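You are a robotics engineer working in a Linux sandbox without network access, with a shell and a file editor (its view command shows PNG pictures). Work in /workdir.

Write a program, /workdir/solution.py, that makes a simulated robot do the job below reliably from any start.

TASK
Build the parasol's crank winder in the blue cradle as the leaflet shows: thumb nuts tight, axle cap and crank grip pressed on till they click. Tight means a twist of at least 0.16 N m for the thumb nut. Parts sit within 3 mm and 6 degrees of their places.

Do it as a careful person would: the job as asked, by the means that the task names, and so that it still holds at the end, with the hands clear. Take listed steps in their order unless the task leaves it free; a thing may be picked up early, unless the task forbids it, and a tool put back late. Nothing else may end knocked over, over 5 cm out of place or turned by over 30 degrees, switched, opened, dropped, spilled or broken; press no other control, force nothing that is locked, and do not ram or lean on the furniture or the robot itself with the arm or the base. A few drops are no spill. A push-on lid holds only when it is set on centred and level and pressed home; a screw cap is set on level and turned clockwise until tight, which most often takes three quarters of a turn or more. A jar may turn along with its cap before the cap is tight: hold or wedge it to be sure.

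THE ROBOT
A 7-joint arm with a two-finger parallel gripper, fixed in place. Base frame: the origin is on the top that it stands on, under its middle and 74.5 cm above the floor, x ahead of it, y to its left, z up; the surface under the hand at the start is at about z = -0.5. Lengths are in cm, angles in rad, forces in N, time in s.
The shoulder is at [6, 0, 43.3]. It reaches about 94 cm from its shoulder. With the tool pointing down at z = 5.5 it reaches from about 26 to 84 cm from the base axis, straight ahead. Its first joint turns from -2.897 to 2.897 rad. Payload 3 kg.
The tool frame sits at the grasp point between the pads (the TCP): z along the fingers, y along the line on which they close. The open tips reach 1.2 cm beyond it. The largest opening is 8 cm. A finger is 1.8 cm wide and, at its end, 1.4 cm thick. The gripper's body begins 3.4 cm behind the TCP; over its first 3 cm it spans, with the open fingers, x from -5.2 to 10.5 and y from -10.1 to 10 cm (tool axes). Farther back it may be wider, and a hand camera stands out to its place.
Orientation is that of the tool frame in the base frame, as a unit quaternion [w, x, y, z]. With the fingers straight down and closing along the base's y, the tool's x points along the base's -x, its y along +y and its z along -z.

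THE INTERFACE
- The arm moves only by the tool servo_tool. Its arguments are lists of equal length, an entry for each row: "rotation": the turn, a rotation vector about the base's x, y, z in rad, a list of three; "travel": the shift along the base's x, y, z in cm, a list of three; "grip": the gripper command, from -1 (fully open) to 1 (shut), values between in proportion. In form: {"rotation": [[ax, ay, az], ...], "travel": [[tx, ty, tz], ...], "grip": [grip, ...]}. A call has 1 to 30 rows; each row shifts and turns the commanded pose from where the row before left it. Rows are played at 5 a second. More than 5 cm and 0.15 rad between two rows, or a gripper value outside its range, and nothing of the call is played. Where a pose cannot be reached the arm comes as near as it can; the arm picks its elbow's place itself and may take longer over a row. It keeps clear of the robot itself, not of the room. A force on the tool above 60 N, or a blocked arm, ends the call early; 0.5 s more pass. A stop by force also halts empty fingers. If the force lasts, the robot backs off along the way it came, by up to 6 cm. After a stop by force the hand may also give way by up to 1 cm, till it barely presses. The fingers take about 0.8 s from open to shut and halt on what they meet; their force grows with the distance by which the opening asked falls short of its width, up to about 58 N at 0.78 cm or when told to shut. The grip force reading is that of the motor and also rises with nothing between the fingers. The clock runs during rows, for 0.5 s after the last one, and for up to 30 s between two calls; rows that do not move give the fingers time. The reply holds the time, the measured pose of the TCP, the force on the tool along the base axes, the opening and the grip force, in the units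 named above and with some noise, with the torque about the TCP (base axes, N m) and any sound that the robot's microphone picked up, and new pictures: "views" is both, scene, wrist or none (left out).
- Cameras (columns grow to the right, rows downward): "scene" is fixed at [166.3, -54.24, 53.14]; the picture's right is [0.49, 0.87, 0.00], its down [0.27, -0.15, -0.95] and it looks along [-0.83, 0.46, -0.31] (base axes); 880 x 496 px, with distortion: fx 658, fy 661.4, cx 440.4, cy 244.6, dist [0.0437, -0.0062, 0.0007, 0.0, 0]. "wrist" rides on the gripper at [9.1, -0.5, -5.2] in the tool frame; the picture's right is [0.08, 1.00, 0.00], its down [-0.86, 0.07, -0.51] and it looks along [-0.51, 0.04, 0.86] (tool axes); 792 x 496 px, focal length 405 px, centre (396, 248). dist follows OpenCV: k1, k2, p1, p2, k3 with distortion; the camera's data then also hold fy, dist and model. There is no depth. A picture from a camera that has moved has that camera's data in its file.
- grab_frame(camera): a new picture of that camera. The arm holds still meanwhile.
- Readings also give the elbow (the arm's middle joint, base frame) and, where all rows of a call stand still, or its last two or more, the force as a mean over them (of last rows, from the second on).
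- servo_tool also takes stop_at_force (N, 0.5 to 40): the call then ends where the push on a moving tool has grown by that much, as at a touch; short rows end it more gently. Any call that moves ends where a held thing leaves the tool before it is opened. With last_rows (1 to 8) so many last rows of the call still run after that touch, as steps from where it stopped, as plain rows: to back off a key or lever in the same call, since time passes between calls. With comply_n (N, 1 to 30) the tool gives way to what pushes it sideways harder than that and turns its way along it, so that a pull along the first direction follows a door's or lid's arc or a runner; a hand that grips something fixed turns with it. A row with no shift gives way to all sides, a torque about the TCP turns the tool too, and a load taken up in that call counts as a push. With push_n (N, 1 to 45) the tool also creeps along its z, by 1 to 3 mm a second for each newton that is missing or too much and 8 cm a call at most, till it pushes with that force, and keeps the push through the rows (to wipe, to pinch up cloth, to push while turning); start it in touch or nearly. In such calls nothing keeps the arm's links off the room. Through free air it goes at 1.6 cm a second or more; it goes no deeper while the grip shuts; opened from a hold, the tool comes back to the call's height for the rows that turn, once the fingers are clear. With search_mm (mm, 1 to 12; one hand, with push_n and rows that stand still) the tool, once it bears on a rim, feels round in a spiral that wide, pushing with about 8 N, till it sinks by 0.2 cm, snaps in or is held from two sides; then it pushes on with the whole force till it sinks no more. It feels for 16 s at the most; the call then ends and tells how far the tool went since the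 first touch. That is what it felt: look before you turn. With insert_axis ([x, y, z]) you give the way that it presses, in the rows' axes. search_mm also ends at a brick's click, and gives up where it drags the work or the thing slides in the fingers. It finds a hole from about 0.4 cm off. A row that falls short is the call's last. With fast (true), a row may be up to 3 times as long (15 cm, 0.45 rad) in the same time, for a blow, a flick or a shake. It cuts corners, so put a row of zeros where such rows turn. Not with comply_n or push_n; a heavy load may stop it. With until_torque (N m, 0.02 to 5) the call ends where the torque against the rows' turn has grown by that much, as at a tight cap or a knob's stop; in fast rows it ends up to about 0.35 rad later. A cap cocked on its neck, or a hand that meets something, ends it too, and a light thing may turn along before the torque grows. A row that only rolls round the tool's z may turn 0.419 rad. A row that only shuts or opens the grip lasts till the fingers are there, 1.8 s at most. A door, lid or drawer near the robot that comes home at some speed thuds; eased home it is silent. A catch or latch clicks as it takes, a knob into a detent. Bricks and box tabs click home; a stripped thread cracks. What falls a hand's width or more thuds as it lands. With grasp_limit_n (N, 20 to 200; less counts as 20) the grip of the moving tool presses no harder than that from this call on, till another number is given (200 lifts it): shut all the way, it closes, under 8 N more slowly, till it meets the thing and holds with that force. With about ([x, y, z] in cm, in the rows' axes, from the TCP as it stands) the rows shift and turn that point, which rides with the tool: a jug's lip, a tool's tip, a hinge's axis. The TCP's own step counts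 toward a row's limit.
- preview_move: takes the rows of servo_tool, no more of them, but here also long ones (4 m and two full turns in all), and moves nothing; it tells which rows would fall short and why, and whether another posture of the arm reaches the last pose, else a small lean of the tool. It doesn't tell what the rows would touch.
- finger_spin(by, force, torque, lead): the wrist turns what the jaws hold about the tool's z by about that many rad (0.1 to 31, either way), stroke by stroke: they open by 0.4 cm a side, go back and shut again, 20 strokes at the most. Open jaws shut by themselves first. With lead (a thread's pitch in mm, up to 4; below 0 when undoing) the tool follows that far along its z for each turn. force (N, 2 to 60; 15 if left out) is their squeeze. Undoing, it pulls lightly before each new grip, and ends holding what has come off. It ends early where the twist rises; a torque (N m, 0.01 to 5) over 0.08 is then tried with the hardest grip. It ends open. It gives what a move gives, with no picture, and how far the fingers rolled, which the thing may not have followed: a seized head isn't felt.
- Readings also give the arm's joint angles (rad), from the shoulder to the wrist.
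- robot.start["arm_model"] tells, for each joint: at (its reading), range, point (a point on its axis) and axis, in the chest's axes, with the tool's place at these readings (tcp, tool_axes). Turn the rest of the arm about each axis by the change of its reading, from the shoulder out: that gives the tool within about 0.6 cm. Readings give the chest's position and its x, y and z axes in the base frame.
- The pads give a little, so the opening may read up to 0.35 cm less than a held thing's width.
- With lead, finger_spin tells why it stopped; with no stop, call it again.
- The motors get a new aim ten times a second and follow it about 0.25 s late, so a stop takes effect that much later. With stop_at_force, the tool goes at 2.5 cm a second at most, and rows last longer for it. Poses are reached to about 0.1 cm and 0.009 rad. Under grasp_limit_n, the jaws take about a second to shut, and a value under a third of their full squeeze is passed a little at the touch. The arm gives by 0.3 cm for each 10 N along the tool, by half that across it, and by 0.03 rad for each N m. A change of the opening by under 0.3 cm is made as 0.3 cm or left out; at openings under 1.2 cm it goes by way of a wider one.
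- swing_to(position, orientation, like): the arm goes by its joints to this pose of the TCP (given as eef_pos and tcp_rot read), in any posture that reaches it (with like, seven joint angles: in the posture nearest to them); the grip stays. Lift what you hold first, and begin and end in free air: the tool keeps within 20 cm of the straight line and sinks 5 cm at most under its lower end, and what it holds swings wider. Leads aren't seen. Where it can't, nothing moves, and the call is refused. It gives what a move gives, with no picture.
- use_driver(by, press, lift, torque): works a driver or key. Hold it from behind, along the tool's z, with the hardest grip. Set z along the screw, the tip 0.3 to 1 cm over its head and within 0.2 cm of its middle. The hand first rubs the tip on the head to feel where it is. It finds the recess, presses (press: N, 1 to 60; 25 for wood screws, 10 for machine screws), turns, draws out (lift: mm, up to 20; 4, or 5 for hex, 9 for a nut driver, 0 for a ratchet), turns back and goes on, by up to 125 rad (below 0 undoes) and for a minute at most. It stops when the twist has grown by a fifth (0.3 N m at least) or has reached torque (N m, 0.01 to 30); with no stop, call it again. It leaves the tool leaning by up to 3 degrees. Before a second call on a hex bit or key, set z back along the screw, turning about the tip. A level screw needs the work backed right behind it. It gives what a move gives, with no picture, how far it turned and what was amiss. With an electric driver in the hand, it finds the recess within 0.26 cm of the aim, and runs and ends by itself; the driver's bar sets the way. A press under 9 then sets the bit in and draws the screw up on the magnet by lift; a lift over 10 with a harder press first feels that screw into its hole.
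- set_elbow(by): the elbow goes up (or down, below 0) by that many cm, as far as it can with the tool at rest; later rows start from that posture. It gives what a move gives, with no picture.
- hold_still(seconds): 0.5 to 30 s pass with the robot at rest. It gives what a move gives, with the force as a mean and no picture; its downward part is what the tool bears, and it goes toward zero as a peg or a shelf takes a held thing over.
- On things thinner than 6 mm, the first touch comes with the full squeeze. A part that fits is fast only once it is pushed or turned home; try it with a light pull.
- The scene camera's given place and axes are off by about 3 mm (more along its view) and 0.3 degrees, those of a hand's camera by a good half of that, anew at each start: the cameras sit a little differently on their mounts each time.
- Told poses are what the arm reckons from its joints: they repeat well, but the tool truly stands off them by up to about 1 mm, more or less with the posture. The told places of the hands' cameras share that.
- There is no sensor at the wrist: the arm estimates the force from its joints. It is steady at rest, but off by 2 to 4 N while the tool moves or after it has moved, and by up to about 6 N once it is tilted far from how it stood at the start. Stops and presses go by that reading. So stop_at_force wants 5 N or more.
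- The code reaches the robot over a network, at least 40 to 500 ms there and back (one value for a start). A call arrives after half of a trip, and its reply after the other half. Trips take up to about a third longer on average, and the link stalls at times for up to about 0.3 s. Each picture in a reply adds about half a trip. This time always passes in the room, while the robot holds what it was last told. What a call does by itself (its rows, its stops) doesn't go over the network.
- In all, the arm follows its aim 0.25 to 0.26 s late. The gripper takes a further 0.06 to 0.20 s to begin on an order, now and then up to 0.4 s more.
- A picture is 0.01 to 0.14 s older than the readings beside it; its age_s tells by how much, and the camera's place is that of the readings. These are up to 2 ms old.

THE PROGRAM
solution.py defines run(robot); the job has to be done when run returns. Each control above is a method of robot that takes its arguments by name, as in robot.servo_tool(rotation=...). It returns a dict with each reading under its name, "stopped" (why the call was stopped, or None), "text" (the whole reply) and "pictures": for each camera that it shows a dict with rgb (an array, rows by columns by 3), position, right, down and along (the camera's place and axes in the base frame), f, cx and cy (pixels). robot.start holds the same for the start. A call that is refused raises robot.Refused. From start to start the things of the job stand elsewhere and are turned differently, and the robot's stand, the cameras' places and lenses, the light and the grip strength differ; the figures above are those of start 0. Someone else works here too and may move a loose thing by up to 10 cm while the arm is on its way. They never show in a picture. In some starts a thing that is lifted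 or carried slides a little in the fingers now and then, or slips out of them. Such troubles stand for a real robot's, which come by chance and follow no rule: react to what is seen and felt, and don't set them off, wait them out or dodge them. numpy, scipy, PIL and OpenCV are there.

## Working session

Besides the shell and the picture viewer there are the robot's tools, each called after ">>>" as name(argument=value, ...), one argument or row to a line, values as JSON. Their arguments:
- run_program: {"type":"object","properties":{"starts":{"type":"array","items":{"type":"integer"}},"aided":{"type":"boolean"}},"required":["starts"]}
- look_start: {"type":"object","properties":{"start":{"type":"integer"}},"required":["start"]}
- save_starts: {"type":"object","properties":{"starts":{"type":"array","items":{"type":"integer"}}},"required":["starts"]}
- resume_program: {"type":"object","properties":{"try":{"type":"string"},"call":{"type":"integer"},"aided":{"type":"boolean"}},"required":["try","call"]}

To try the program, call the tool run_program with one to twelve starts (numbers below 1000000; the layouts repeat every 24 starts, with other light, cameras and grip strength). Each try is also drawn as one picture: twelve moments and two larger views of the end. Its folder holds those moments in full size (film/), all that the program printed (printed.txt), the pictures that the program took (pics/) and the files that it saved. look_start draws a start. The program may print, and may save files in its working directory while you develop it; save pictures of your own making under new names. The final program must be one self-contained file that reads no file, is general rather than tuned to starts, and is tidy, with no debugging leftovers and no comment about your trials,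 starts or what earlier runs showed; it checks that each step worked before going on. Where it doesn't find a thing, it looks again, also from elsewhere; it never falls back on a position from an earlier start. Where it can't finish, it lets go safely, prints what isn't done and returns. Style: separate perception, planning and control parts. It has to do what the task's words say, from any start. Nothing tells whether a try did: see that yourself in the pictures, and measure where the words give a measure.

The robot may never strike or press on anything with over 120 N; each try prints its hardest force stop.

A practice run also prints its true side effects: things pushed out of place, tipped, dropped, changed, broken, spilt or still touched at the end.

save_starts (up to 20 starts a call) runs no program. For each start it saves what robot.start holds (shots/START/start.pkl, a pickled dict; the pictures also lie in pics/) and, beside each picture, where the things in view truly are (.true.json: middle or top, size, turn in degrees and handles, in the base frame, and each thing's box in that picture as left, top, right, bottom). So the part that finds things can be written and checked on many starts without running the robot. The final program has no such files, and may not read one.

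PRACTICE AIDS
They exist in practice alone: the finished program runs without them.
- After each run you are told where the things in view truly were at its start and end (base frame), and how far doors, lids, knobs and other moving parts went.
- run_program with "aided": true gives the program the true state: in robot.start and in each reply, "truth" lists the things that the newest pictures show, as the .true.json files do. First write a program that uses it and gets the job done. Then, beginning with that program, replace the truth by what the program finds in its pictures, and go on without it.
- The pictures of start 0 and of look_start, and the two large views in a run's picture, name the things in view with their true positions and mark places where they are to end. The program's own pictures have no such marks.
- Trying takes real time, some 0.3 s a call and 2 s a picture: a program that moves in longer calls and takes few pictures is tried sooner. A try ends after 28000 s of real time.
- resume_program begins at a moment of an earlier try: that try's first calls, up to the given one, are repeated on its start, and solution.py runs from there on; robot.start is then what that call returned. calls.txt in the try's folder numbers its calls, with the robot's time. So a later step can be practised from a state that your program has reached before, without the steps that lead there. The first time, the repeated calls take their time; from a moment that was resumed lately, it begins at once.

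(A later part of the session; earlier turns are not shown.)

```bash
cd /workdir && cat src/d_find.py src/e_plan.py
```

```text
# ======================================================================================
# Perception: finding things on the table
# ======================================================================================

TABLE_GUESS = -0.5


def best_fit(guesses, views, freedom, others=(), **options):
    return max((Fit(guess, views, freedom, others, **options) for guess in guesses), key=lambda fit: fit.support)


def pin_down(guesses, views, span, others=(), freedom=leeway(height=0.05, tilt=0.01)):
    """The best fit among guesses that may be off by `span` and by a few degrees."""
    if span > 1:
        guesses, span = [body for _, body in sweep(guesses, views, span, others, keep=4, slack=3)], 0.5
    shape = guesses[0].shape
    turns = np.array([-1, 0, 1]) * min(0.12 / shape.radius, 0.1)
    guesses = [body.moved_to(body.pose.turned(UP * turn, about=body.middle)) for body in guesses for turn in turns]
    return best_fit([body for _, body in sweep(guesses, views, span, others)], views, freedom, others)


def paint_share(body, views, others=()):
    """How much of what the views should show of a body has its paint."""
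    points, values = body(body.shape.bulk), []
    for view in views:
        columns, rows = np.round(view.project(points[view.shows(points, [*others, *view.blockers])])).astype(int).T
        values.extend(view.paints[body.shape.paint][rows, columns] / 255)
    return float(np.mean(values)) if values else 0.0


def seat_camera(views, sideways):
    """Shifts the wrist camera's seat until the fingers show where they are; gives the shift (tool frame)."""
    across = (-0.3, 0, 0.3) if sideways else (0,)
    shifts = []
    for view in views:
        fingers = view.blockers[0]
        guesses = [fingers.moved_to(view.tool @ Pose(t=shift))
                   for shift in itertools.product(across, across, (-0.3, -0.15, 0, 0.15, 0.3))]
        fit = best_fit(guesses, [view], leeway(shift=0.3 if sideways else 0.03, height=0.3, turn=0),
                       axes=view.tool.R, tolerances=(5, 3, 2, 1, 0.7))
        shifts.append(-view.tool.inv(fit.body.pose.t))
    shift = np.median(shifts, axis=0)
    view.mount.error = view.mount.error @ Pose(t=view.pose.R.T @ view.tool.R @ shift)
    return shift


def blue_patches(view, height):
    """The blue patches of a picture as rectangles at a height: pose, length and width, the largest first."""
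    _, labels, stats, _ = cv2.connectedComponentsWithStats(view.paints["blue"])
    for k in np.argsort(-stats[1:, cv2.CC_STAT_AREA])[:5] + 1:
        points = view.at_height(np.argwhere(labels == k)[:, ::-1], height)
        (x, y), (a, b), angle = cv2.minAreaRect(points[:, :2].astype(np.float32))
        yield Pose.at(x, y, height - PLATE_TOP, (angle + 90 * (a < b)) * DEG), max(a, b), min(a, b)


def find_cradle(views, table):
    """The cradle, which also gives the table's height and the size of all parts; None if it isn't seen."""
    size = CRADLE.high - CRADLE.low
    guesses = [Body(CRADLE, pose, length / size[0] - 0.01)
               for view in views for rise in (-0.6, 0, 0.6)
               for pose, length, width in blue_patches(view, table + rise + PLATE_TOP)
               if abs(length / size[0] - 1) < 0.2 and abs(width / size[1] - length / size[0]) < 0.12]
    if not guesses:
        return None
    guesses = [body for _, body in sweep(guesses, views, 0.6, keep=5)]
    fit = best_fit(guesses, views, leeway(height=1.0, size=0.05), tolerances=(4, 3, 2, 1.5, 1, 0.8))
    return fit.body if fit.support > 0.3 else None


def calibrate(cradle, views):
    """Refines the wrist camera's seat and the cradle together, from views all round it."""
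    cradle = Fit(cradle, views, leeway(height=0.5, size=0.05), mount=views[0].mount).body
    shift = seat_camera(views, sideways=False)
    return Fit(cradle.moved_to(cradle.pose.shifted(-UP * shift[2])), views, leeway(height=0.5, size=0.05),
               mount=views[0].mount, tolerances=(1, 0.6, 0.6))


def find_leaflet(views, cradle):
    """The leaflet, which stands facing one long side of the cradle; None if it isn't seen."""
    guesses = [Body(LEAFLET, cradle.pose @ Pose.at(yaw=side + yaw) @ Pose.at(x, y), size)
               for side in (0, np.pi) for yaw in np.arange(-18, 19, 4) * DEG
               for x in (-9, -3, 3, 9) for y in (16, 22) for size in (0.95, 1.02, 1.09, 1.16)]
    guesses = [body for _, body in sweep(guesses, views, 4, keep=8, slack=5)]
    fit = best_fit(guesses, views, leeway(shift=3, size=0.1), tolerances=(8, 6, 4, 3, 2, 1.5, 1))
    return fit.body if fit.support > 0.35 else None


class Scene:
    """What is known of the table: the fixed things, the loose parts, and those already built in."""

    def __init__(self):
        self.cradle = self.leaflet = None
        self.loose, self.built = [], []

    @property
    def table(self):
        return self.cradle.pose.t[2] if self.cradle else TABLE_GUESS

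    @property
    def scale(self):
        return self.cradle.scale

    def bodies(self, but=()):
        return [b for b in (self.cradle, self.leaflet, *self.loose, *self.built) if b and b not in but]

    def around(self, body):
        """The other bodies that may hide a part of this one."""
        return [b for b in self.bodies([body]) if flat_distance(b.middle, body.middle) < b.radius + body.radius + 8]


class Search:
    """Finds loose things in a set of views: paint tells where to look, edges tell what lies there."""

    CELL = 0.25

    def __init__(self, views, scene, centre, reach, possible):
        self.views, self.known, self.table, self.scale = views, scene.bodies(), scene.table, scene.scale
        marks = np.arange(-reach, reach, self.CELL)
        self.grid = np.stack(np.meshgrid(centre[0] + marks, centre[1] + marks, [self.table + 0.6]), -1)[:, :, 0]
        self.possible = possible(self.grid)
        self.pixels = [view.project(self.grid).astype(np.float32) for view in views]
        self.weights = [np.float32(np.minimum(40 / np.linalg.norm(self.grid - view.pose.t, axis=2), 1.5) ** 3)
                        for view in views]

    def spots(self, shape, count):
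        """The places, best first, where most views show the shape's paint."""
        votes, weights = 0, 0.15
        for view, pixels, weight in zip(self.views, self.pixels, self.weights):
            free = 1 - view.covered_by([*self.known, *view.blockers])
            weight = weight * cv2.remap(free, pixels, None, cv2.INTER_NEAREST)
            votes += weight * cv2.remap(view.paints[shape.paint], pixels, None, cv2.INTER_LINEAR) / 255
            weights += weight
        width = min(shape.high[:2] - shape.low[:2]) / self.CELL
        votes = cv2.GaussianBlur(votes / weights, (0, 0), 0.3 * width) - 0.6 * cv2.GaussianBlur(votes / weights, (0, 0), width)
        peaks = (votes == ndimage.maximum_filter(votes, int(1.5 * width))) & (votes > 0.08) & self.possible
        return self.grid[peaks][np.argsort(-votes[peaks])[:count]]

    def examine(self, shape, spot, rests):
        """How well the shape fits at a spot, and the body that fits best."""
        views = [view for view in self.views if view.shows(spot, [*self.known, *view.blockers])[0]
                 and view.frames(view.project(spot), 0.6 * shape.radius / view.pixel_size(spot))]
        views = sorted(views, key=lambda view: view.pixel_size(spot))[:4]
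        if not views:
            return 0.0, None
        guesses = []
        for rest in rests:
            folds = shape.folds if abs(rest.axis[2]) > 0.99 else 1
            count = int(np.clip(18 * shape.radius, 24, 90) / folds) if folds else 1
            guesses += [Body(shape, Pose.at(*spot[:2], self.table, 2 * np.pi * k / count / max(folds, 1))
                             @ Pose(rest.R, rest.t * self.scale), self.scale) for k in range(count)]
        near = [body for body in self.known if flat_distance(body.middle, spot) < body.radius + 8]
        fit = pin_down(guesses, views, 0.2 + 0.85 * shape.radius, near)
        in_sight = fit.count * views[0].pixel_size(spot) / shape.radius / 2
        return fit.support * min(1.0, in_sight) * min(1.0, paint_share(fit.body, views, near) / 0.5), fit.body

    def find(self, shape, least=0.36, sure=0.5):
        """The best match for a shape that overlaps nothing known, or None; it is known from then on."""
        best, found = least, None
        spots = self.spots(shape, 8)
        for rests in (shape.rests[:1], shape.rests[1:]):
            for spot in spots:
                if best < sure:
                    score, body = self.examine(shape, spot, rests)
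                    if score > best:
                        best, found = score, body
        self.known += [found] if found else []
        self.score = best
        return found
# ======================================================================================
# Planning: reach, clearance and routes
# ======================================================================================


class Trouble(Exception):
    """A step did not work out."""


def pointing_down(yaw):
    """The tool's axes with the fingers down and the camera on the side given by `yaw`."""
    return np.c_[heading(yaw), np.cross(-UP, heading(yaw)), -UP]


class Kinematics:
    """The arm's reach, with its elbow up."""

    def __init__(self, start):
        model = start["arm_model"]
        points = np.array(model["point"])
        self.shoulder = points[0] + start["chest position"]
        self.upper, self.fore = np.linalg.norm(points[3] - points[1]), np.linalg.norm(points[4] - points[3])
        self.hand = abs((model["tcp"] - points[5]) @ model["axis"][6])
        self.offset = np.linalg.norm(np.cross(model["tcp"] - points[5], model["axis"][6]))
        self.crook = angle_between(points[4] - points[3], model["axis"][4])
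        self.range = np.array(model["range"])
        self.mid_turn = np.pi - self.range[6].mean()

    def polar(self, point):
        x, y = np.asarray(point)[:2] - self.shoulder[:2]
        return np.arctan2(y, x), np.hypot(x, y)

    def solve(self, poses):
        """For each tool pose: its slack to the nearest limit (1 is ample, below 0 out of reach), the places
        that the wrist may swing to as the arm picks its posture, and the elbow."""
        axes, tcp = np.array([p.R for p in poses]), np.array([p.t for p in poses])
        along = axes[:, :, 2]
        flange = tcp - self.hand * along - self.shoulder
        hinge = unit(np.cross(UP, flange))
        for _ in range(4):
            out = unit(np.cross(along, hinge))
            wrist = flange - self.offset * out
            radial, span = unit(wrist * (1, 1, 0)), np.linalg.norm(wrist, axis=1)
            lateral = np.cross(UP, radial)
            opening = (self.upper ** 2 + span ** 2 - self.fore ** 2) / (2 * self.upper * span)
            pitch = np.arccos(wrist[:, 2] / span) - np.arccos(np.clip(opening, -1, 1))
            elbow = self.upper * (radial * np.sin(pitch)[:, None] + UP * np.cos(pitch)[:, None])
            dip = np.arctan2(((wrist - elbow) * radial).sum(1), (wrist - elbow)[:, 2]) + self.crook
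            forearm = radial * np.sin(dip)[:, None] + UP * np.cos(dip)[:, None]
            hinge = np.cross(forearm, along)
            hinge = unit(hinge * np.sign((hinge * lateral).sum(1))[:, None] + 0.02 * lateral)
        twist = np.arccos(np.clip((hinge * lateral).sum(1), -1, 1))
        bend = np.arctan2((np.cross(forearm, along) * hinge).sum(1), (forearm * along).sum(1))
        roll = np.arctan2((axes[:, :, 1] * out).sum(1), -(axes[:, :, 0] * out).sum(1))
        slack = np.min([
            (self.upper + self.fore - 0.15 - span) / 3,
            (span - 23) / 3,
            (bend - self.range[5, 0] - 0.05) / 0.3,
            (1.35 - twist) / 0.3,
            (np.ptp(self.range[6]) / 2 - 0.1 - np.abs(wrap(roll - self.range[6].mean()))) / 0.4,
            (self.range[0, 1] - 0.1 - np.abs(np.arctan2(wrist[:, 1], wrist[:, 0]))) / 0.3], axis=0)
        swing = np.interp(bend, (-0.5, 0, 1), (2.0, 1.0, 0.25))[:, None, None] * np.linspace(-1, 1, 5)[:, None]
        outs = out[:, None] * np.cos(swing) + np.cross(along, out)[:, None] * np.sin(swing)
        return np.minimum(slack, 1), flange[:, None] - self.offset * outs + self.shoulder, elbow + self.shoulder

    def unroll(self, pose):
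        """A tool pose as bearing, radius, height, turn and two leans, which the joints can blend."""
        bearing, radius = self.polar(pose.t)
        lean = unit(np.cross(-UP, pose.axis)) * angle_between(-UP, pose.axis)
        side = rotation(-lean) @ pose.R[:, 0]
        turn = self.mid_turn + wrap(np.arctan2(side[1], side[0]) - bearing - self.mid_turn)
        return np.array([bearing, radius, pose.t[2], turn, *(rotation(-UP * bearing) @ lean)[:2]])

    def roll_up(self, values):
        bearing, radius, z, turn = values[:4]
        lean = rotation(UP * bearing) @ (*values[4:], 0)
        return Pose(rotation(lean) @ pointing_down(bearing + turn), [*(self.shoulder + radius * heading(bearing))[:2], z])

    def blend(self, stops):
        """Closely spaced poses along the stops (as given by unroll)."""
        poses = []
        for a, b in zip(stops, stops[1:]):
            bearing, radius, z, turn = np.abs(b - a)[:4]
            travel = np.linalg.norm([bearing * max(a[1], b[1]), radius, z])
            count = int(max(travel / 3, (bearing + turn + np.linalg.norm((b - a)[4:])) / 0.13)) + 1
            poses += [self.roll_up(a + (b - a) * k / count) for k in range(1, count + 1)]
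        return poses


def skin(x0, x1, y0, y1, z0, z1, step):
    """Points all over a box's faces."""
    marks = [np.linspace(a, b, int(np.ceil((b - a) / step)) + 1) for a, b in ((x0, x1), (y0, y1), (z0, z1))]
    grid = np.stack(np.meshgrid(*marks, indexing="ij"), -1)
    outer = np.ones(grid.shape[:3], bool)
    outer[1:-1, 1:-1, :-1] = False
    return grid[outer]


HAND_POINTS = np.concatenate([
    skin(-2.1, 2.1, -10.1, 10.1, -4.0, -3.4, 0.6), skin(-2.8, 2.8, -10.2, 10.2, -10.5, -6.0, 1.5),
    skin(-5.2, -3.0, -1.9, 1.9, -8.0, -4.4, 0.7), skin(2.5, 7.5, -1.0, 1.0, -7.0, -6.5, 0.7),
    skin(6.6, 11.4, -2.2, 2.2, -8.0, -4.4, 0.8), [(*xy, z) for xy in ring(5.0, 16) for z in (-12, -16, -21, -27)],
    [(*xy, -11.5) for xy in ring(8.5, 24)]])
FINGER_POINTS = np.concatenate([
    skin(-0.5, 0.5, 0, 1.4, 1.0, 1.17, 0.35), skin(-0.88, 0.88, 0, 1.45, -0.6, 0.85, 0.4),
    skin(-1.0, 1.0, 1.2, 2.1, -1.6, -1.5, 0.45), skin(-1.1, 1.1, 1.3, 2.7, -3.4, -2.5, 0.5)])


def hand_points(opening):
    finger = FINGER_POINTS + (0, opening / 2, 0)
    return np.concatenate([HAND_POINTS, finger, finger * (1, -1, 1)])


class Relief:
    """A height map of what stands on the table, to keep the hand clear of it."""

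    CELL = 0.125
    CORNER = np.array([-70.0, -112.0])
    SIZE = (1440, 1792)
    MARGINS = (0.125, 0.25, 0.5, 1.0, 2.0)
    PLATFORM = Shape(prism(rectangle(-21, 15.6, -14, 21.5), 0, 10.5))
    WALL = Shape(prism(rectangle(-150, 150, 21, 150), 0, 200))

    def __init__(self, table, bodies):
        self.table = table
        heights = np.zeros(self.SIZE, np.int16)
        walls = [Body(self.WALL, b.pose, b.scale) for b in bodies if b.shape is LEAFLET]
        slabs = [body(solid.rings[k:k + 2]).reshape(-1, 3)
                 for body in [*bodies, *walls, Body(self.PLATFORM, Pose())]
                 for solid in body.shape.solids if not solid.hole for k in range(len(solid.rings) - 1)]
        for slab in sorted(slabs, key=lambda s: s[:, 2].max()):
            corners = np.round(((slab[:, :2] - self.CORNER) / self.CELL - 0.5) * 8).astype(np.int32)
            cv2.fillConvexPoly(heights, cv2.convexHull(corners[:, ::-1].copy()),
                               int(100 * (slab[:, 2].max() - table)), shift=3)
        self.layers = []
        for margin in self.MARGINS:
            disc = cv2.getStructuringElement(cv2.MORPH_ELLIPSE, (2 * round(margin / self.CELL) + 1,) * 2)
            self.layers.append(cv2.dilate(heights, disc))

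    def clearance(self, points):
        """The margin that each set of points keeps to the things (0 where it touches them or the table)."""
        cells = np.clip(((points[..., :2] - self.CORNER) / self.CELL).astype(int), 0, np.array(self.SIZE) - 1)
        cells, above = cells[..., 0] * self.SIZE[1] + cells[..., 1], 100 * (points[..., 2] - self.table)
        kept = np.zeros(points.shape[:-2])
        for margin, layer in zip(self.MARGINS, self.layers):
            ground = layer.take(cells)
            kept[(above > np.where(ground > 0, ground + 100 * (margin - self.MARGINS[0]), 5)).all(-1)] = margin
        return kept


class Planner:
    """Chooses poses and routes that the arm reaches without touching anything."""

    def __init__(self, start):
        self.kinematics = Kinematics(start)

    def assess(self, poses, relief, points):
        """For each tool pose, the arm's slack and the clearance of `points` (tool frame) and of the arm."""
        slack, wrists, elbow = self.kinematics.solve(poses)
        clearance = np.zeros(len(poses))
        girth = np.r_[np.c_[ring(6.0, 8), np.zeros(8)], np.c_[ring(4.5, 8), np.full(8, -4.5)], [-6.0 * UP]]
        for k in np.flatnonzero(slack >= 0):
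            forearm = np.r_[wrists[k], 0.75 * wrists[k] + 0.25 * elbow[k]][:, None] + girth
            clearance[k] = relief.clearance(np.r_[poses[k](points), forearm.reshape(-1, 3)])
        return slack, clearance

    def routes(self, start, goal, relief, points):
        """Ways from one tool pose to another, up, across and down, lowest first."""
        a, b = self.kinematics.unroll(start), self.kinematics.unroll(goal)
        at_ends = [min(relief.clearance(pose(points)), 0.25) for pose in (start, goal)]
        if flat_distance(start.t, goal.t) < 15:
            direct = self.kinematics.blend([a, b])
            if self.assess(direct, relief, points)[1].min() >= 1:
                yield direct
        for rise, tucked in itertools.product((0, 3, 6, 10, 15, 21, 28, 36), (False, True)):
            over_a, over_b = a.copy(), b.copy()
            for over in (over_a, over_b):
                over[2] = max(min(a[2], b[2]) + rise, over[2])
                if tucked:
                    over[1], over[4:] = np.clip(over[1], 34, 68), 0
            legs = [self.kinematics.blend(stops) for stops in ([a, over_a], [over_a, over_b], [over_b, b])]
            needs = (at_ends[0], 2, at_ends[1])
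            checks = (self.assess(leg, relief, points) for leg in legs)
            if all(slack.min() >= -0.05 and clearance[slack >= 0].min(initial=2) >= need
                   for (slack, clearance), need in zip(checks, needs)):
                yield [pose for leg in legs for pose in leg]

    def viewpoints(self, target, distance, camera, relief, points, side=None, avoid=(), lowest=0.0, slant=32 * DEG):
        """Tool poses, best first, that show a point from about a distance and from a side (a yaw)."""
        bearing = self.kinematics.polar(target)[0]
        poses, costs = [], []
        for turn, lean, off_axis, stretch in itertools.product(
                np.arange(70, 381, 15) * DEG, np.array([0, 15, 30, -15]) * DEG,
                np.array([12, 22, 32, 42]) * DEG, (1, 1.2, 1.5, 1.9, 2.5)):
            axes = rotation(-heading(bearing + np.pi / 2) * lean) @ pointing_down(bearing + turn)
            sight = axes @ (-np.sin(off_axis), 0, np.cos(off_axis))
            pose = Pose(axes, target - sight * distance * stretch - axes @ camera.t)
            if pose.t[2] < relief.table + lowest:
                continue
            cost = 3 * abs(lean) + 2 * abs(angle_between(sight, -UP) - slant) + 3 * np.log(stretch)
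            cost += 0 if side is None else 0.5 * abs(wrap(bearing + turn - side))
            cost += sum(4 * max(0, 40 * DEG - angle_between(sight, target - eye)) for eye in avoid)
            poses.append(pose), costs.append(cost)
        for k in np.argsort(costs):
            slack, clearance = self.assess([poses[k]], relief, points)
            if slack[0] > 0.25 and clearance[0] >= 2:
                yield poses[k]

    def tour(self, points, sample, relief, hull, start):
        """A few tool poses, in a short order, whose pictures between them show the points of the table."""
        kinematics = self.kinematics
        bearings = [kinematics.polar(point)[0] for point in points]
        poses = [kinematics.roll_up([bearing, radius, relief.table + 22, turn * DEG, 0, 0])
                 for bearing in np.linspace(min(bearings, default=0), max(bearings, default=0), 14)
                 for radius in range(30, 75, 7) for turn in (90, 135, 180, 225, 270, 360)]
        slack, clearance = self.assess(poses, relief, hull)
        poses = list(itertools.compress(poses, (slack > 0.3) & (clearance >= 2)))
        as_seen = [(sample.tool @ pose.inv)(points) for pose in poses]
        covers = np.array([sample.shows(seen, sample.blockers) & sample.frames(sample.project(seen), 25)
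                           & (np.linalg.norm(seen - sample.pose.t, axis=1) < 44) for seen in as_seen])
        need, chosen = np.ones(len(points)), []
        while poses and len(chosen) < 12 and (covers @ need).max() >= 5:
            best = np.argmax(covers @ need)
            chosen.append(poses[best])
            need[covers[best]] = np.where(need[covers[best]] == 1, 0.25, 0)
        ordered = [start]
        while chosen:
            here = kinematics.unroll(ordered[-1])
            chosen.sort(key=lambda pose: np.abs(kinematics.unroll(pose) - here)[:4] @ (40, 1, 1, 25))
            ordered.append(chosen.pop(0))
        return ordered[1:]
```

```bash
cd /workdir && cat src/f_grasp.py src/g_control.py src/h_job.py
```

```text
# ======================================================================================
# Planning: the leaflet's steps, and how to hold each part
# ======================================================================================

PAD_MIDDLE, PAD_HALF, PAD_ROUNDING = 0.33, 0.44, 0.44
FULL_OPENING = 8.0
ALL_ROUND = range(0, 180, 15)


class Pinch:
    """Where the pads hold an upright part: the point between their tips, and the ways (degrees) they may close."""

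    def __init__(self, width, tips, yaws=ALL_ROUND):
        self.width, self.tips, self.yaws = width, tips, yaws

    def on(self, body):
        return [(body(self.tips), body.pose.yaw + yaw * DEG, self.width * body.scale) for yaw in self.yaws]


def disc(radius):
    return cv2.getStructuringElement(cv2.MORPH_ELLIPSE, (2 * round(radius) + 1,) * 2)


def any_pinches(body, table, cell=0.1):
    """All level pinches (tips, yaw, width) on a body however it lies: where its two sides bear opposite each other."""
    points = body(body.shape.skin)
    along = body.pose.R[:, 0] if abs(body.pose.axis[2]) > 0.95 else body.pose.axis
    for yaw in np.arctan2(along[1], along[0]) + np.array(ALL_ROUND) * DEG:
        frame = Pose.at(*body.middle[:2], table, yaw) @ Pose.at(y=-body.radius - 1)
        local = frame.inv(points)
        cells = tuple(np.maximum(np.round(local[:, 1:] / cell), 0).astype(int).T)
        sides = np.full((2, cells[0].max() + 10, cells[1].max() + 10), -99, np.float32)
        np.maximum.at(sides[0], cells, local[:, 0]), np.maximum.at(sides[1], cells, -local[:, 0])
        front, back = (cv2.dilate(side, disc(1.0 / cell)) for side in sides)
        opposed = cv2.dilate(sum(cv2.dilate(side, disc(1)) for side in sides), disc(0.5 / cell))
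        firm = (opposed > 0.3) & (opposed > front + back - 0.08)
        depth = ndimage.distance_transform_edt(firm) * (np.arange(firm.shape[1]) * cell >= 1.0)
        for _ in range(5):
            i, j = np.unravel_index(np.argmax(depth), depth.shape)
            if depth[i, j] > 0:
                yield frame([(front[i, j] - back[i, j]) / 2, i * cell, j * cell - pad_depth(UP)]), yaw, front[i, j] + back[i, j]
                depth[max(i - 3, 0):i + 4, max(j - 3, 0):j + 4] = 0


def pad_depth(way):
    """How far a pad reaches from its middle in a direction given in the tool frame."""
    return PAD_HALF * (abs(way[0]) + abs(way[2])) + PAD_ROUNDING


class Grasp:
    """A hold on a part: the tool's pose in the part's frame, the width between the pads, and their room."""

    def __init__(self, hold, width, room, cost):
        self.hold, self.width, self.cost = hold, width, cost
        self.opening = min(width + 2 * room, FULL_OPENING)


def hover_over(tool, body):
    """The tool drawn back until its tips are clear of what lies between them."""
    points = tool.inv(body(body.shape.bulk))
    return tool @ Pose.at(z=min(points[np.abs(points[:, 0]) < 1.5, 2].min(initial=0) - 2.2, -2.5))


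class Step:
    """One step of the leaflet: a part, its seat in the case, and how far above the seat it meets its guide."""

    def __init__(self, name, shape, at, height, entry, *pinches):
        self.name, self.shape, self.seat, self.entry, self.pinches = name, shape, np.array([*at, height]), entry, pinches


STEPS = [
    Step("case", CASE, (0, 0), 0, 1.15, *[Pinch(5.6, (x, 0, 0.2), [90]) for x in (0, -0.7, 0.7, -1.3)]),
    Step("lower bush", BUSH, AXLE_AT, 0.52, 0.81, Pinch(2.5, (0, 0, 0.88))),
    Step("axle", AXLE, AXLE_AT, 0.52, 1.4, Pinch(1.04, (0, 0, 4.6), [0, 60, 120])),
    Step("spool", SPOOL, AXLE_AT, 1.92, 6.8, Pinch(4.0, (0, 0, 0.15))),
    Step("ratchet wheel", RATCHET, AXLE_AT, 3.52, 5.2, Pinch(2.2, (0, 0, 0.78))),
    Step("pawl", PAWL, PAWL_AT, 3.53, 1.15, Pinch(2.75, (0, -0.615, 0.2), [90])),
    Step("hood", HOOD, (0, 0), 1.3, 7.45, Pinch(5.6, (0, 0, 3.25), [90])),
    Step("first thumb nut", NUT, STUDS_AT[0], 5.3, 1.2, Pinch(2.2, (0, 0, 0.25))),
    Step("second thumb nut", NUT, STUDS_AT[1], 5.3, 1.2, Pinch(2.2, (0, 0, 0.25))),
    Step("upper bush", BUSH, AXLE_AT, 5.4, 3.32, Pinch(2.5, (0, 0, 0.88))),
    Step("crank arm", CRANK, AXLE_AT, 6.8, 1.92, Pinch(2.51, (0, 0, 0.15), [90])),
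    Step("crank grip", GRIP, (AXLE_AT[0] + CRANK_THROW, 0), 7.8, 1.8, Pinch(2.38, (0, 0, 1.9))),
    Step("axle cap", CAP, AXLE_AT, 7.8, 0.92, Pinch(2.0, (0, 0, 0.25))),
]


class GraspPlanner(Planner):
    """Chooses how to hold a part so that it can be both taken and put down."""

    def rate(self, poses, relief, opening):
        """A cost for how tight these tool poses are, in reach and in room; infinite where they can't be taken."""
        slack, clearance = self.assess(poses, relief, hand_points(opening))
        return 2 * (1 - slack.min()) ** 2 + 0.15 / clearance.min() if clearance.min() > 0 else np.inf

    def grasps(self, body, pinches, tilts, relief):
        """The grasps that can take a body where it lies, best first."""
        itself, weight, found = Relief(relief.table, [body]), body(body.shape.bulk.mean(0)), []
        for (tips, yaw, width), flip, tilt in itertools.product(pinches, (0, np.pi), tilts):
            axes = rotation(heading(yaw) * tilt) @ pointing_down(yaw + flip + np.pi / 2)
            tool = Pose(axes, tips + UP * pad_depth(axes[2])) @ Pose.at(z=-PAD_MIDDLE)
            if width > FULL_OPENING - 0.6 or not itself.clearance(tool(hand_points(width + 1.4))):
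                continue
            for room in (0.7, 0.35):
                cost = self.rate([tool, hover_over(tool, body), tool.shifted(3 * UP)], relief, width + 2 * room)
                if cost < np.inf:
                    cost += 2 * tilt ** 2 + 0.2 / room + 0.4 * np.linalg.norm(tool([0, 0, PAD_MIDDLE]) - weight)
                    found.append(Grasp(body.pose.inv @ tool, width, room, cost))
                    break
        return sorted(found, key=lambda grasp: grasp.cost)

    def fitting(self, step, body, seat, relief):
        """The best grasp, and pose at the seat, for taking a part straight to its seat; None if there is none."""
        best = None
        turns = 24 if step.shape.folds == 0 else step.shape.folds
        pinches = [place for pinch in step.pinches for place in pinch.on(body) if body.pose.axis[2] > 0.98]
        for grasp in self.grasps(body, pinches, [0], relief):
            for k in range(turns):
                goal = seat @ Pose.at(yaw=2 * np.pi * k / turns)
                tool = goal @ grasp.hold
                drop = self.drop(tool, relief, grasp.width) if step.entry > 5 else 0
                cost = self.rate([tool.shifted(UP * z) for z in (drop, step.entry + 2)], relief, grasp.width + 0.8)
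                if cost < np.inf and (best is None or cost + grasp.cost + drop < best[0]):
                    best = cost + grasp.cost + drop, grasp, goal
        return best and best[1:]

    def drop(self, tool, relief, width):
        """How far above a pose the hand has to stay to touch nothing."""
        heights = np.arange(0, 4, 0.1)
        clear = relief.clearance(tool(hand_points(width + 0.8)) + (heights[:, None, None] - 0.1) * UP) > 0
        return float(heights[np.argmax(clear)])

    def free_spots(self, body, ground, relief):
        """Roomy places in easy reach, best first, within the patch of table outlined by `ground`."""
        outline = ConvexHull(ground[:, :2]).equations
        marks = [np.arange(low, high, 2.0) for low, high in zip(ground.min(0)[:2], ground.max(0)[:2])]
        spots = np.array([(x, y, relief.table) for x, y in itertools.product(*marks)])
        spots = spots[(spots[:, :2] @ outline[:, :2].T + outline[:, 2]).max(1) < -body.radius / 2]
        room = np.zeros(len(spots))
        for radius in np.arange(0, body.radius + 10, 2.0):
            circle = np.c_[ring(radius, 36), np.full(36, 0.5 + max(0, radius - body.radius - 3))]
            room += (room == radius) * 2 * (relief.clearance(spots[:, None] + circle) >= 2)
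        radius = np.linalg.norm((spots - self.kinematics.shoulder)[:, :2], axis=1)
        cost = np.linalg.norm(spots - body.middle, axis=1) / 10 + np.maximum(np.abs(radius - 51) - 14, 0) - room
        cost[room < body.radius] = np.inf
        while np.isfinite(cost.min(initial=np.inf)):
            yield spots[np.argmin(cost)]
            cost[np.linalg.norm(spots - spots[np.argmin(cost)], axis=1) < 7] = np.inf

    def setting_down(self, body, ground, relief):
        """The best grasp, and pose on the table, that leave a part more upright or else easier to get at."""
        shape, options = body.shape, []
        for grasp in self.grasps(body, any_pinches(body, relief.table), np.arange(-49, 50, 7) * DEG, relief)[:150]:
            closing = grasp.hold.R[:, 1]
            for rest in shape.rests:
                spins = np.arange(shape.folds) * 2 * np.pi / shape.folds if shape.folds else (
                    np.arctan2(*rest.R[2, 1::-1]) - np.arctan2(*closing[1::-1]) + np.array([-0.5, 0.5]) * np.pi)
                for spin, lean in itertools.product(spins, np.array([0, -7, 7, -14, 14]) * DEG):
                    axes = rest.R @ rotation(UP * spin) @ rotation(closing * lean)
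                    down = -axes[2] @ grasp.hold.R
                    if down[2] > np.cos(56 * DEG) and abs(down[1]) < 0.15:
                        cost = grasp.cost + 8 * angle_between(rest.axis, UP) + 12 * abs(lean) + 1 - down[2]
                        lowest = (shape.edges[:, 0] @ axes[2]).min()
                        pose = Pose(axes, -body.scale * np.array([*(axes @ shape.middle)[:2], lowest]))
                        if (pose @ grasp.hold)(hand_points(grasp.width + 1))[:, 2].min() > 0.06:
                            options.append((cost, grasp, pose))
        spots = list(itertools.islice(self.free_spots(body, ground, relief), 4))
        for _, grasp, pose in sorted(options, key=lambda option: option[0])[:60]:
            for spot in spots:
                goals = [Pose.at(*spot, yaw) @ pose for yaw in np.arange(0, 360, 20) * DEG]
                costs = [self.rate([(goal @ grasp.hold).shifted(UP * z) for z in (0, 6)], relief, grasp.width + 1.4)
                         for goal in goals]
                if min(costs) < np.inf:
                    return grasp, goals[np.argmin(costs)]
        return None
# ======================================================================================
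# Control
# ======================================================================================


class Arm:
    """Drives the tool through poses and keeps its latest readings."""

    def __init__(self, robot):
        self.robot = robot
        self.mount = Mount()
        self.held = None  # the body in the fingers, in the tool frame
        self._read(robot.start)
        self.aim = self.pose
        self.width = self.opening
        self.camera = self.pose.inv @ self.look().told

    def _read(self, reply):
        self.reply = reply
        w, x, y, z = reply["tcp_rot"]
        self.pose = Pose(Rotation.from_quat([x, y, z, w]).as_matrix(), reply["eef_pos"])
        self.opening = reply["opening"]
        self.force = np.array(reply.get("mean force", reply["contact_force"]), float)
        return reply

    @property
    def load(self):
        """What the fingers hold, in the base frame, as a list."""
        return [self.held.moved_to(self.pose @ self.held.pose)] if self.held else []

    @property
    def hull(self):
        """Points all over the hand and what it holds, in the tool frame."""
        load = [self.held(self.held.shape.bulk), self.held(self.held.shape.edges[::3, 0])] if self.held else []
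        return np.concatenate([hand_points(max(self.opening, self.width)), *load])

    def _rows(self, poses, stride=4.5):
        """Rows of shifts and turns that lead the commanded pose through these poses."""
        rows = []
        for a, b in zip([self.aim, *poses], poses):
            shift, turn = a.step_to(b)
            count = int(max(np.linalg.norm(shift) / stride, np.linalg.norm(turn) / 0.145)) + 1
            rows += [(shift / count, turn / count)] * count
        return rows

    def _arguments(self, rows):
        return dict(travel=[shift.tolist() for shift, _ in rows], rotation=[turn.tolist() for _, turn in rows],
                    grip=[float(np.clip(1 - 2 * self.width / FULL_OPENING, -1, 1))] * len(rows))

    def reaches(self, poses):
        """Whether the robot's own check finds all of these poses in reach, one after the other."""
        poses = poses[::-1][::len(poses) // 30 + 1][::-1]
        rows = [a.step_to(b) for a, b in zip([self.aim, *poses], poses)]
        return "would fall short" not in self.robot.preview_move(**self._arguments(rows))["text"]

    def follow(self, poses, stride=4.5, rest=0, **options):
        """Moves through the poses; gives why it was stopped, or None."""
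        rows = self._rows(poses, stride) + [(np.zeros(3), np.zeros(3))] * rest
        for first in range(0, len(rows), 30):
            stopped = self._read(self.robot.servo_tool(**self._arguments(rows[first:first + 30]), **options))["stopped"]
            if stopped:
                self.aim = self.pose
                return stopped
        self.aim = poses[-1]
        return None

    def settle(self, pose, within=0.03, tries=4):
        """Nudges the tool until its measured pose is the one asked."""
        if np.linalg.norm(self.aim.step_to(pose)) > 0.01:
            self.follow([pose])
        for _ in range(tries):
            shift, turn = self.pose.step_to(pose)
            if np.linalg.norm(shift * (1, 1, 0.5)) < within and np.linalg.norm(turn) < 0.006:
                break
            self.follow([self.aim.shifted(0.6 * shift).turned(0.6 * turn)])
        self.aim = pose

    def set_width(self, width, force=200):
        self.width = min(width, FULL_OPENING)
        self.follow([self.aim], grasp_limit_n=force)
        return self.opening

    def look(self):
        """A wrist picture."""
        picture = self.robot.grab_frame(camera="wrist")["pictures"]["wrist"]
        return View(picture, self.mount, self.pose, [Body(jaws(round(self.opening, 1)), self.pose), *self.load])

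    def look_from_afar(self):
        """A picture of the fixed camera."""
        return View(self.robot.grab_frame(camera="scene")["pictures"]["scene"], Mount())
# ======================================================================================
# The job: looking about
# ======================================================================================

SEARCH_ORDER = (HOOD, CASE, BLOCK, BUSH, CAP, PAWL, SPOOL, GRIP, NUT, RATCHET, CRANK, AXLE)


class Scout:
    """Moves the hand about the table without touching anything, and keeps the scene up to date."""

    def __init__(self, robot):
        self.arm, self.planner, self.scene = Arm(robot), GraspPlanner(robot.start), Scene()
        self._relief = None, None

    def relief(self, but=()):
        bodies = self.scene.bodies(but)
        if self._relief[0] != bodies:
            self._relief = bodies, Relief(self.scene.table, bodies)
        return self._relief[1]

    def go(self, goal):
        """Takes the tool to a pose by a clear route; gives whether there was one."""
        arm = self.arm
        for route in itertools.islice(self.planner.routes(arm.aim, goal, self.relief(), arm.hull), 5):
            if arm.reaches(route):
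                stopped = arm.follow(route)
                if stopped:
                    raise Trouble(f"a move was stopped: {stopped}")
                return True
        return False

    def look_at(self, point, distance, avoid=(), side=None, **wishes):
        """A wrist picture of a point, or None if there is no place to take it from."""
        arm = self.arm
        side = np.arctan2(arm.aim.R[1, 0], arm.aim.R[0, 0]) if side is None else side
        poses = self.planner.viewpoints(point, distance, arm.camera, self.relief(), arm.hull, side, avoid, **wishes)
        return arm.look() if any(self.go(pose) for pose in itertools.islice(poses, 8)) else None

    def look_around(self, point, distance, count, views=(), **wishes):
        """Adds pictures of a point from other sides to those given, until there are `count`."""
        views = list(views)
        for _ in range(count - len(views)):
            view = self.look_at(point, distance, [view.pose.t for view in views], **wishes)
            views += [view] if view else []
        return views

    def overview(self):
        """Finds the cradle and the leaflet from high above; gives the pictures taken."""
        arm, scene, kinematics = self.arm, self.scene, self.planner.kinematics
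        afar = arm.look_from_afar()
        hints = [kinematics.polar(pose.t) for pose, _, _ in blue_patches(afar, scene.table + PLATE_TOP)]
        for bearing in [b for b, radius in hints if 25 < radius < 80] + [0, 0.9, -0.9, 1.8, -1.8]:
            poses = [kinematics.roll_up([bearing + 0.3 * k, 36, 42, np.pi + 0.25 * k, 0, 0]) for k in (-1, 0, 1)]
            views = [arm.look() for pose in poses if self.go(pose)]
            if views:
                seat_camera(views, sideways=True)
                cradle = find_cradle(views, scene.table)
                leaflet = cradle and find_leaflet([*views, afar], cradle)
                if leaflet:
                    scene.cradle, scene.leaflet = cradle, leaflet
                    return views
        raise Trouble("the cradle and the leaflet were not found")

    def measure_cradle(self, overview):
        """Looks at the cradle from all round, for its exact place and the camera's seat; gives the pictures."""
        scene = self.scene
        bearing = self.planner.kinematics.polar(scene.cradle.middle)[0]
        views = [self.look_at(scene.cradle.middle, distance, side=bearing + side * DEG, lowest=14, slant=slant * DEG)
                 for side, distance, slant in ((90, 22, 35), (135, 30, 15), (180, 22, 35), (270, 22, 35), (360, 22, 35))]
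        views = [view for view in views if view]
        cradle = find_cradle(views, TABLE_GUESS) or scene.cradle
        fit = calibrate(cradle, overview + views)
        note("cradle", fit.support, fit.body.pose.t, fit.body.scale, self.arm.mount.error.t)
        flipped = fit.body.pose.R[:, 0] @ scene.leaflet.pose.R[:, 0] < 0
        scene.cradle = fit.body.moved_to(fit.body.pose @ Pose.at(yaw=np.pi * flipped))
        scene.leaflet = Fit(scene.leaflet, overview + views, leeway(height=1, size=0.05), tolerances=(5, 3, 2, 1)).body
        return views

    def possible(self, points):
        """Which points of the table a part could lie at and be reached."""
        radius = np.linalg.norm((points - self.planner.kinematics.shoulder)[..., :2], axis=-1)
        depth = self.scene.leaflet.pose.inv(points)[..., 1]
        off_platform = ((points < Relief.PLATFORM.low) | (points > Relief.PLATFORM.high))[..., :2].any(-1)
        return (radius < 92) & (depth < 14) & (depth > -60) & off_platform

    def scan(self, centre, reach, sample):
        """Pictures that between them show the table round a point; `sample` is any earlier wrist picture."""
        marks = np.arange(-reach, reach + 1, 3.0)
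        points = np.array([(centre[0] + x, centre[1] + y, self.scene.table) for x in marks for y in marks
                           if np.hypot(x, y) <= reach])
        points = points[self.possible(points) & (self.relief().clearance(points[:, None] + 2.5 * UP) > 0)]
        poses = self.planner.tour(points, sample, self.relief(), self.arm.hull, self.arm.aim)
        return [self.arm.look() for pose in poses if self.go(pose)]

    def missing(self):
        """The shapes of which fewer are known than the job has."""
        wanted = [BLOCK] + [step.shape for step in STEPS]
        known = [body.shape for body in self.scene.bodies() + self.arm.load]
        return [shape for shape in SEARCH_ORDER for _ in range(wanted.count(shape) - known.count(shape))]

    def search(self, views, centre, reach):
        """Adds the missing things that these views show."""
        scene = self.scene
        search = Search(views, scene, centre, reach, self.possible)
        for shape in self.missing():
            body = shape in self.missing() and search.find(shape)
            scene.loose += [body] if body else []
            if body and shape is BLOCK and AXLE in self.missing():
                scene.loose.append(Body(AXLE, body.pose.shifted(UP * 0.4 * scene.scale), scene.scale))
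                search.known.append(scene.loose[-1])

    def survey(self):
        views = self.overview()
        views += self.measure_cradle(views)
        centre = self.scene.cradle.middle
        self.search(views + self.scan(centre, 50, views[0]), centre, 60)
        note("missing", len(self.missing()))
```

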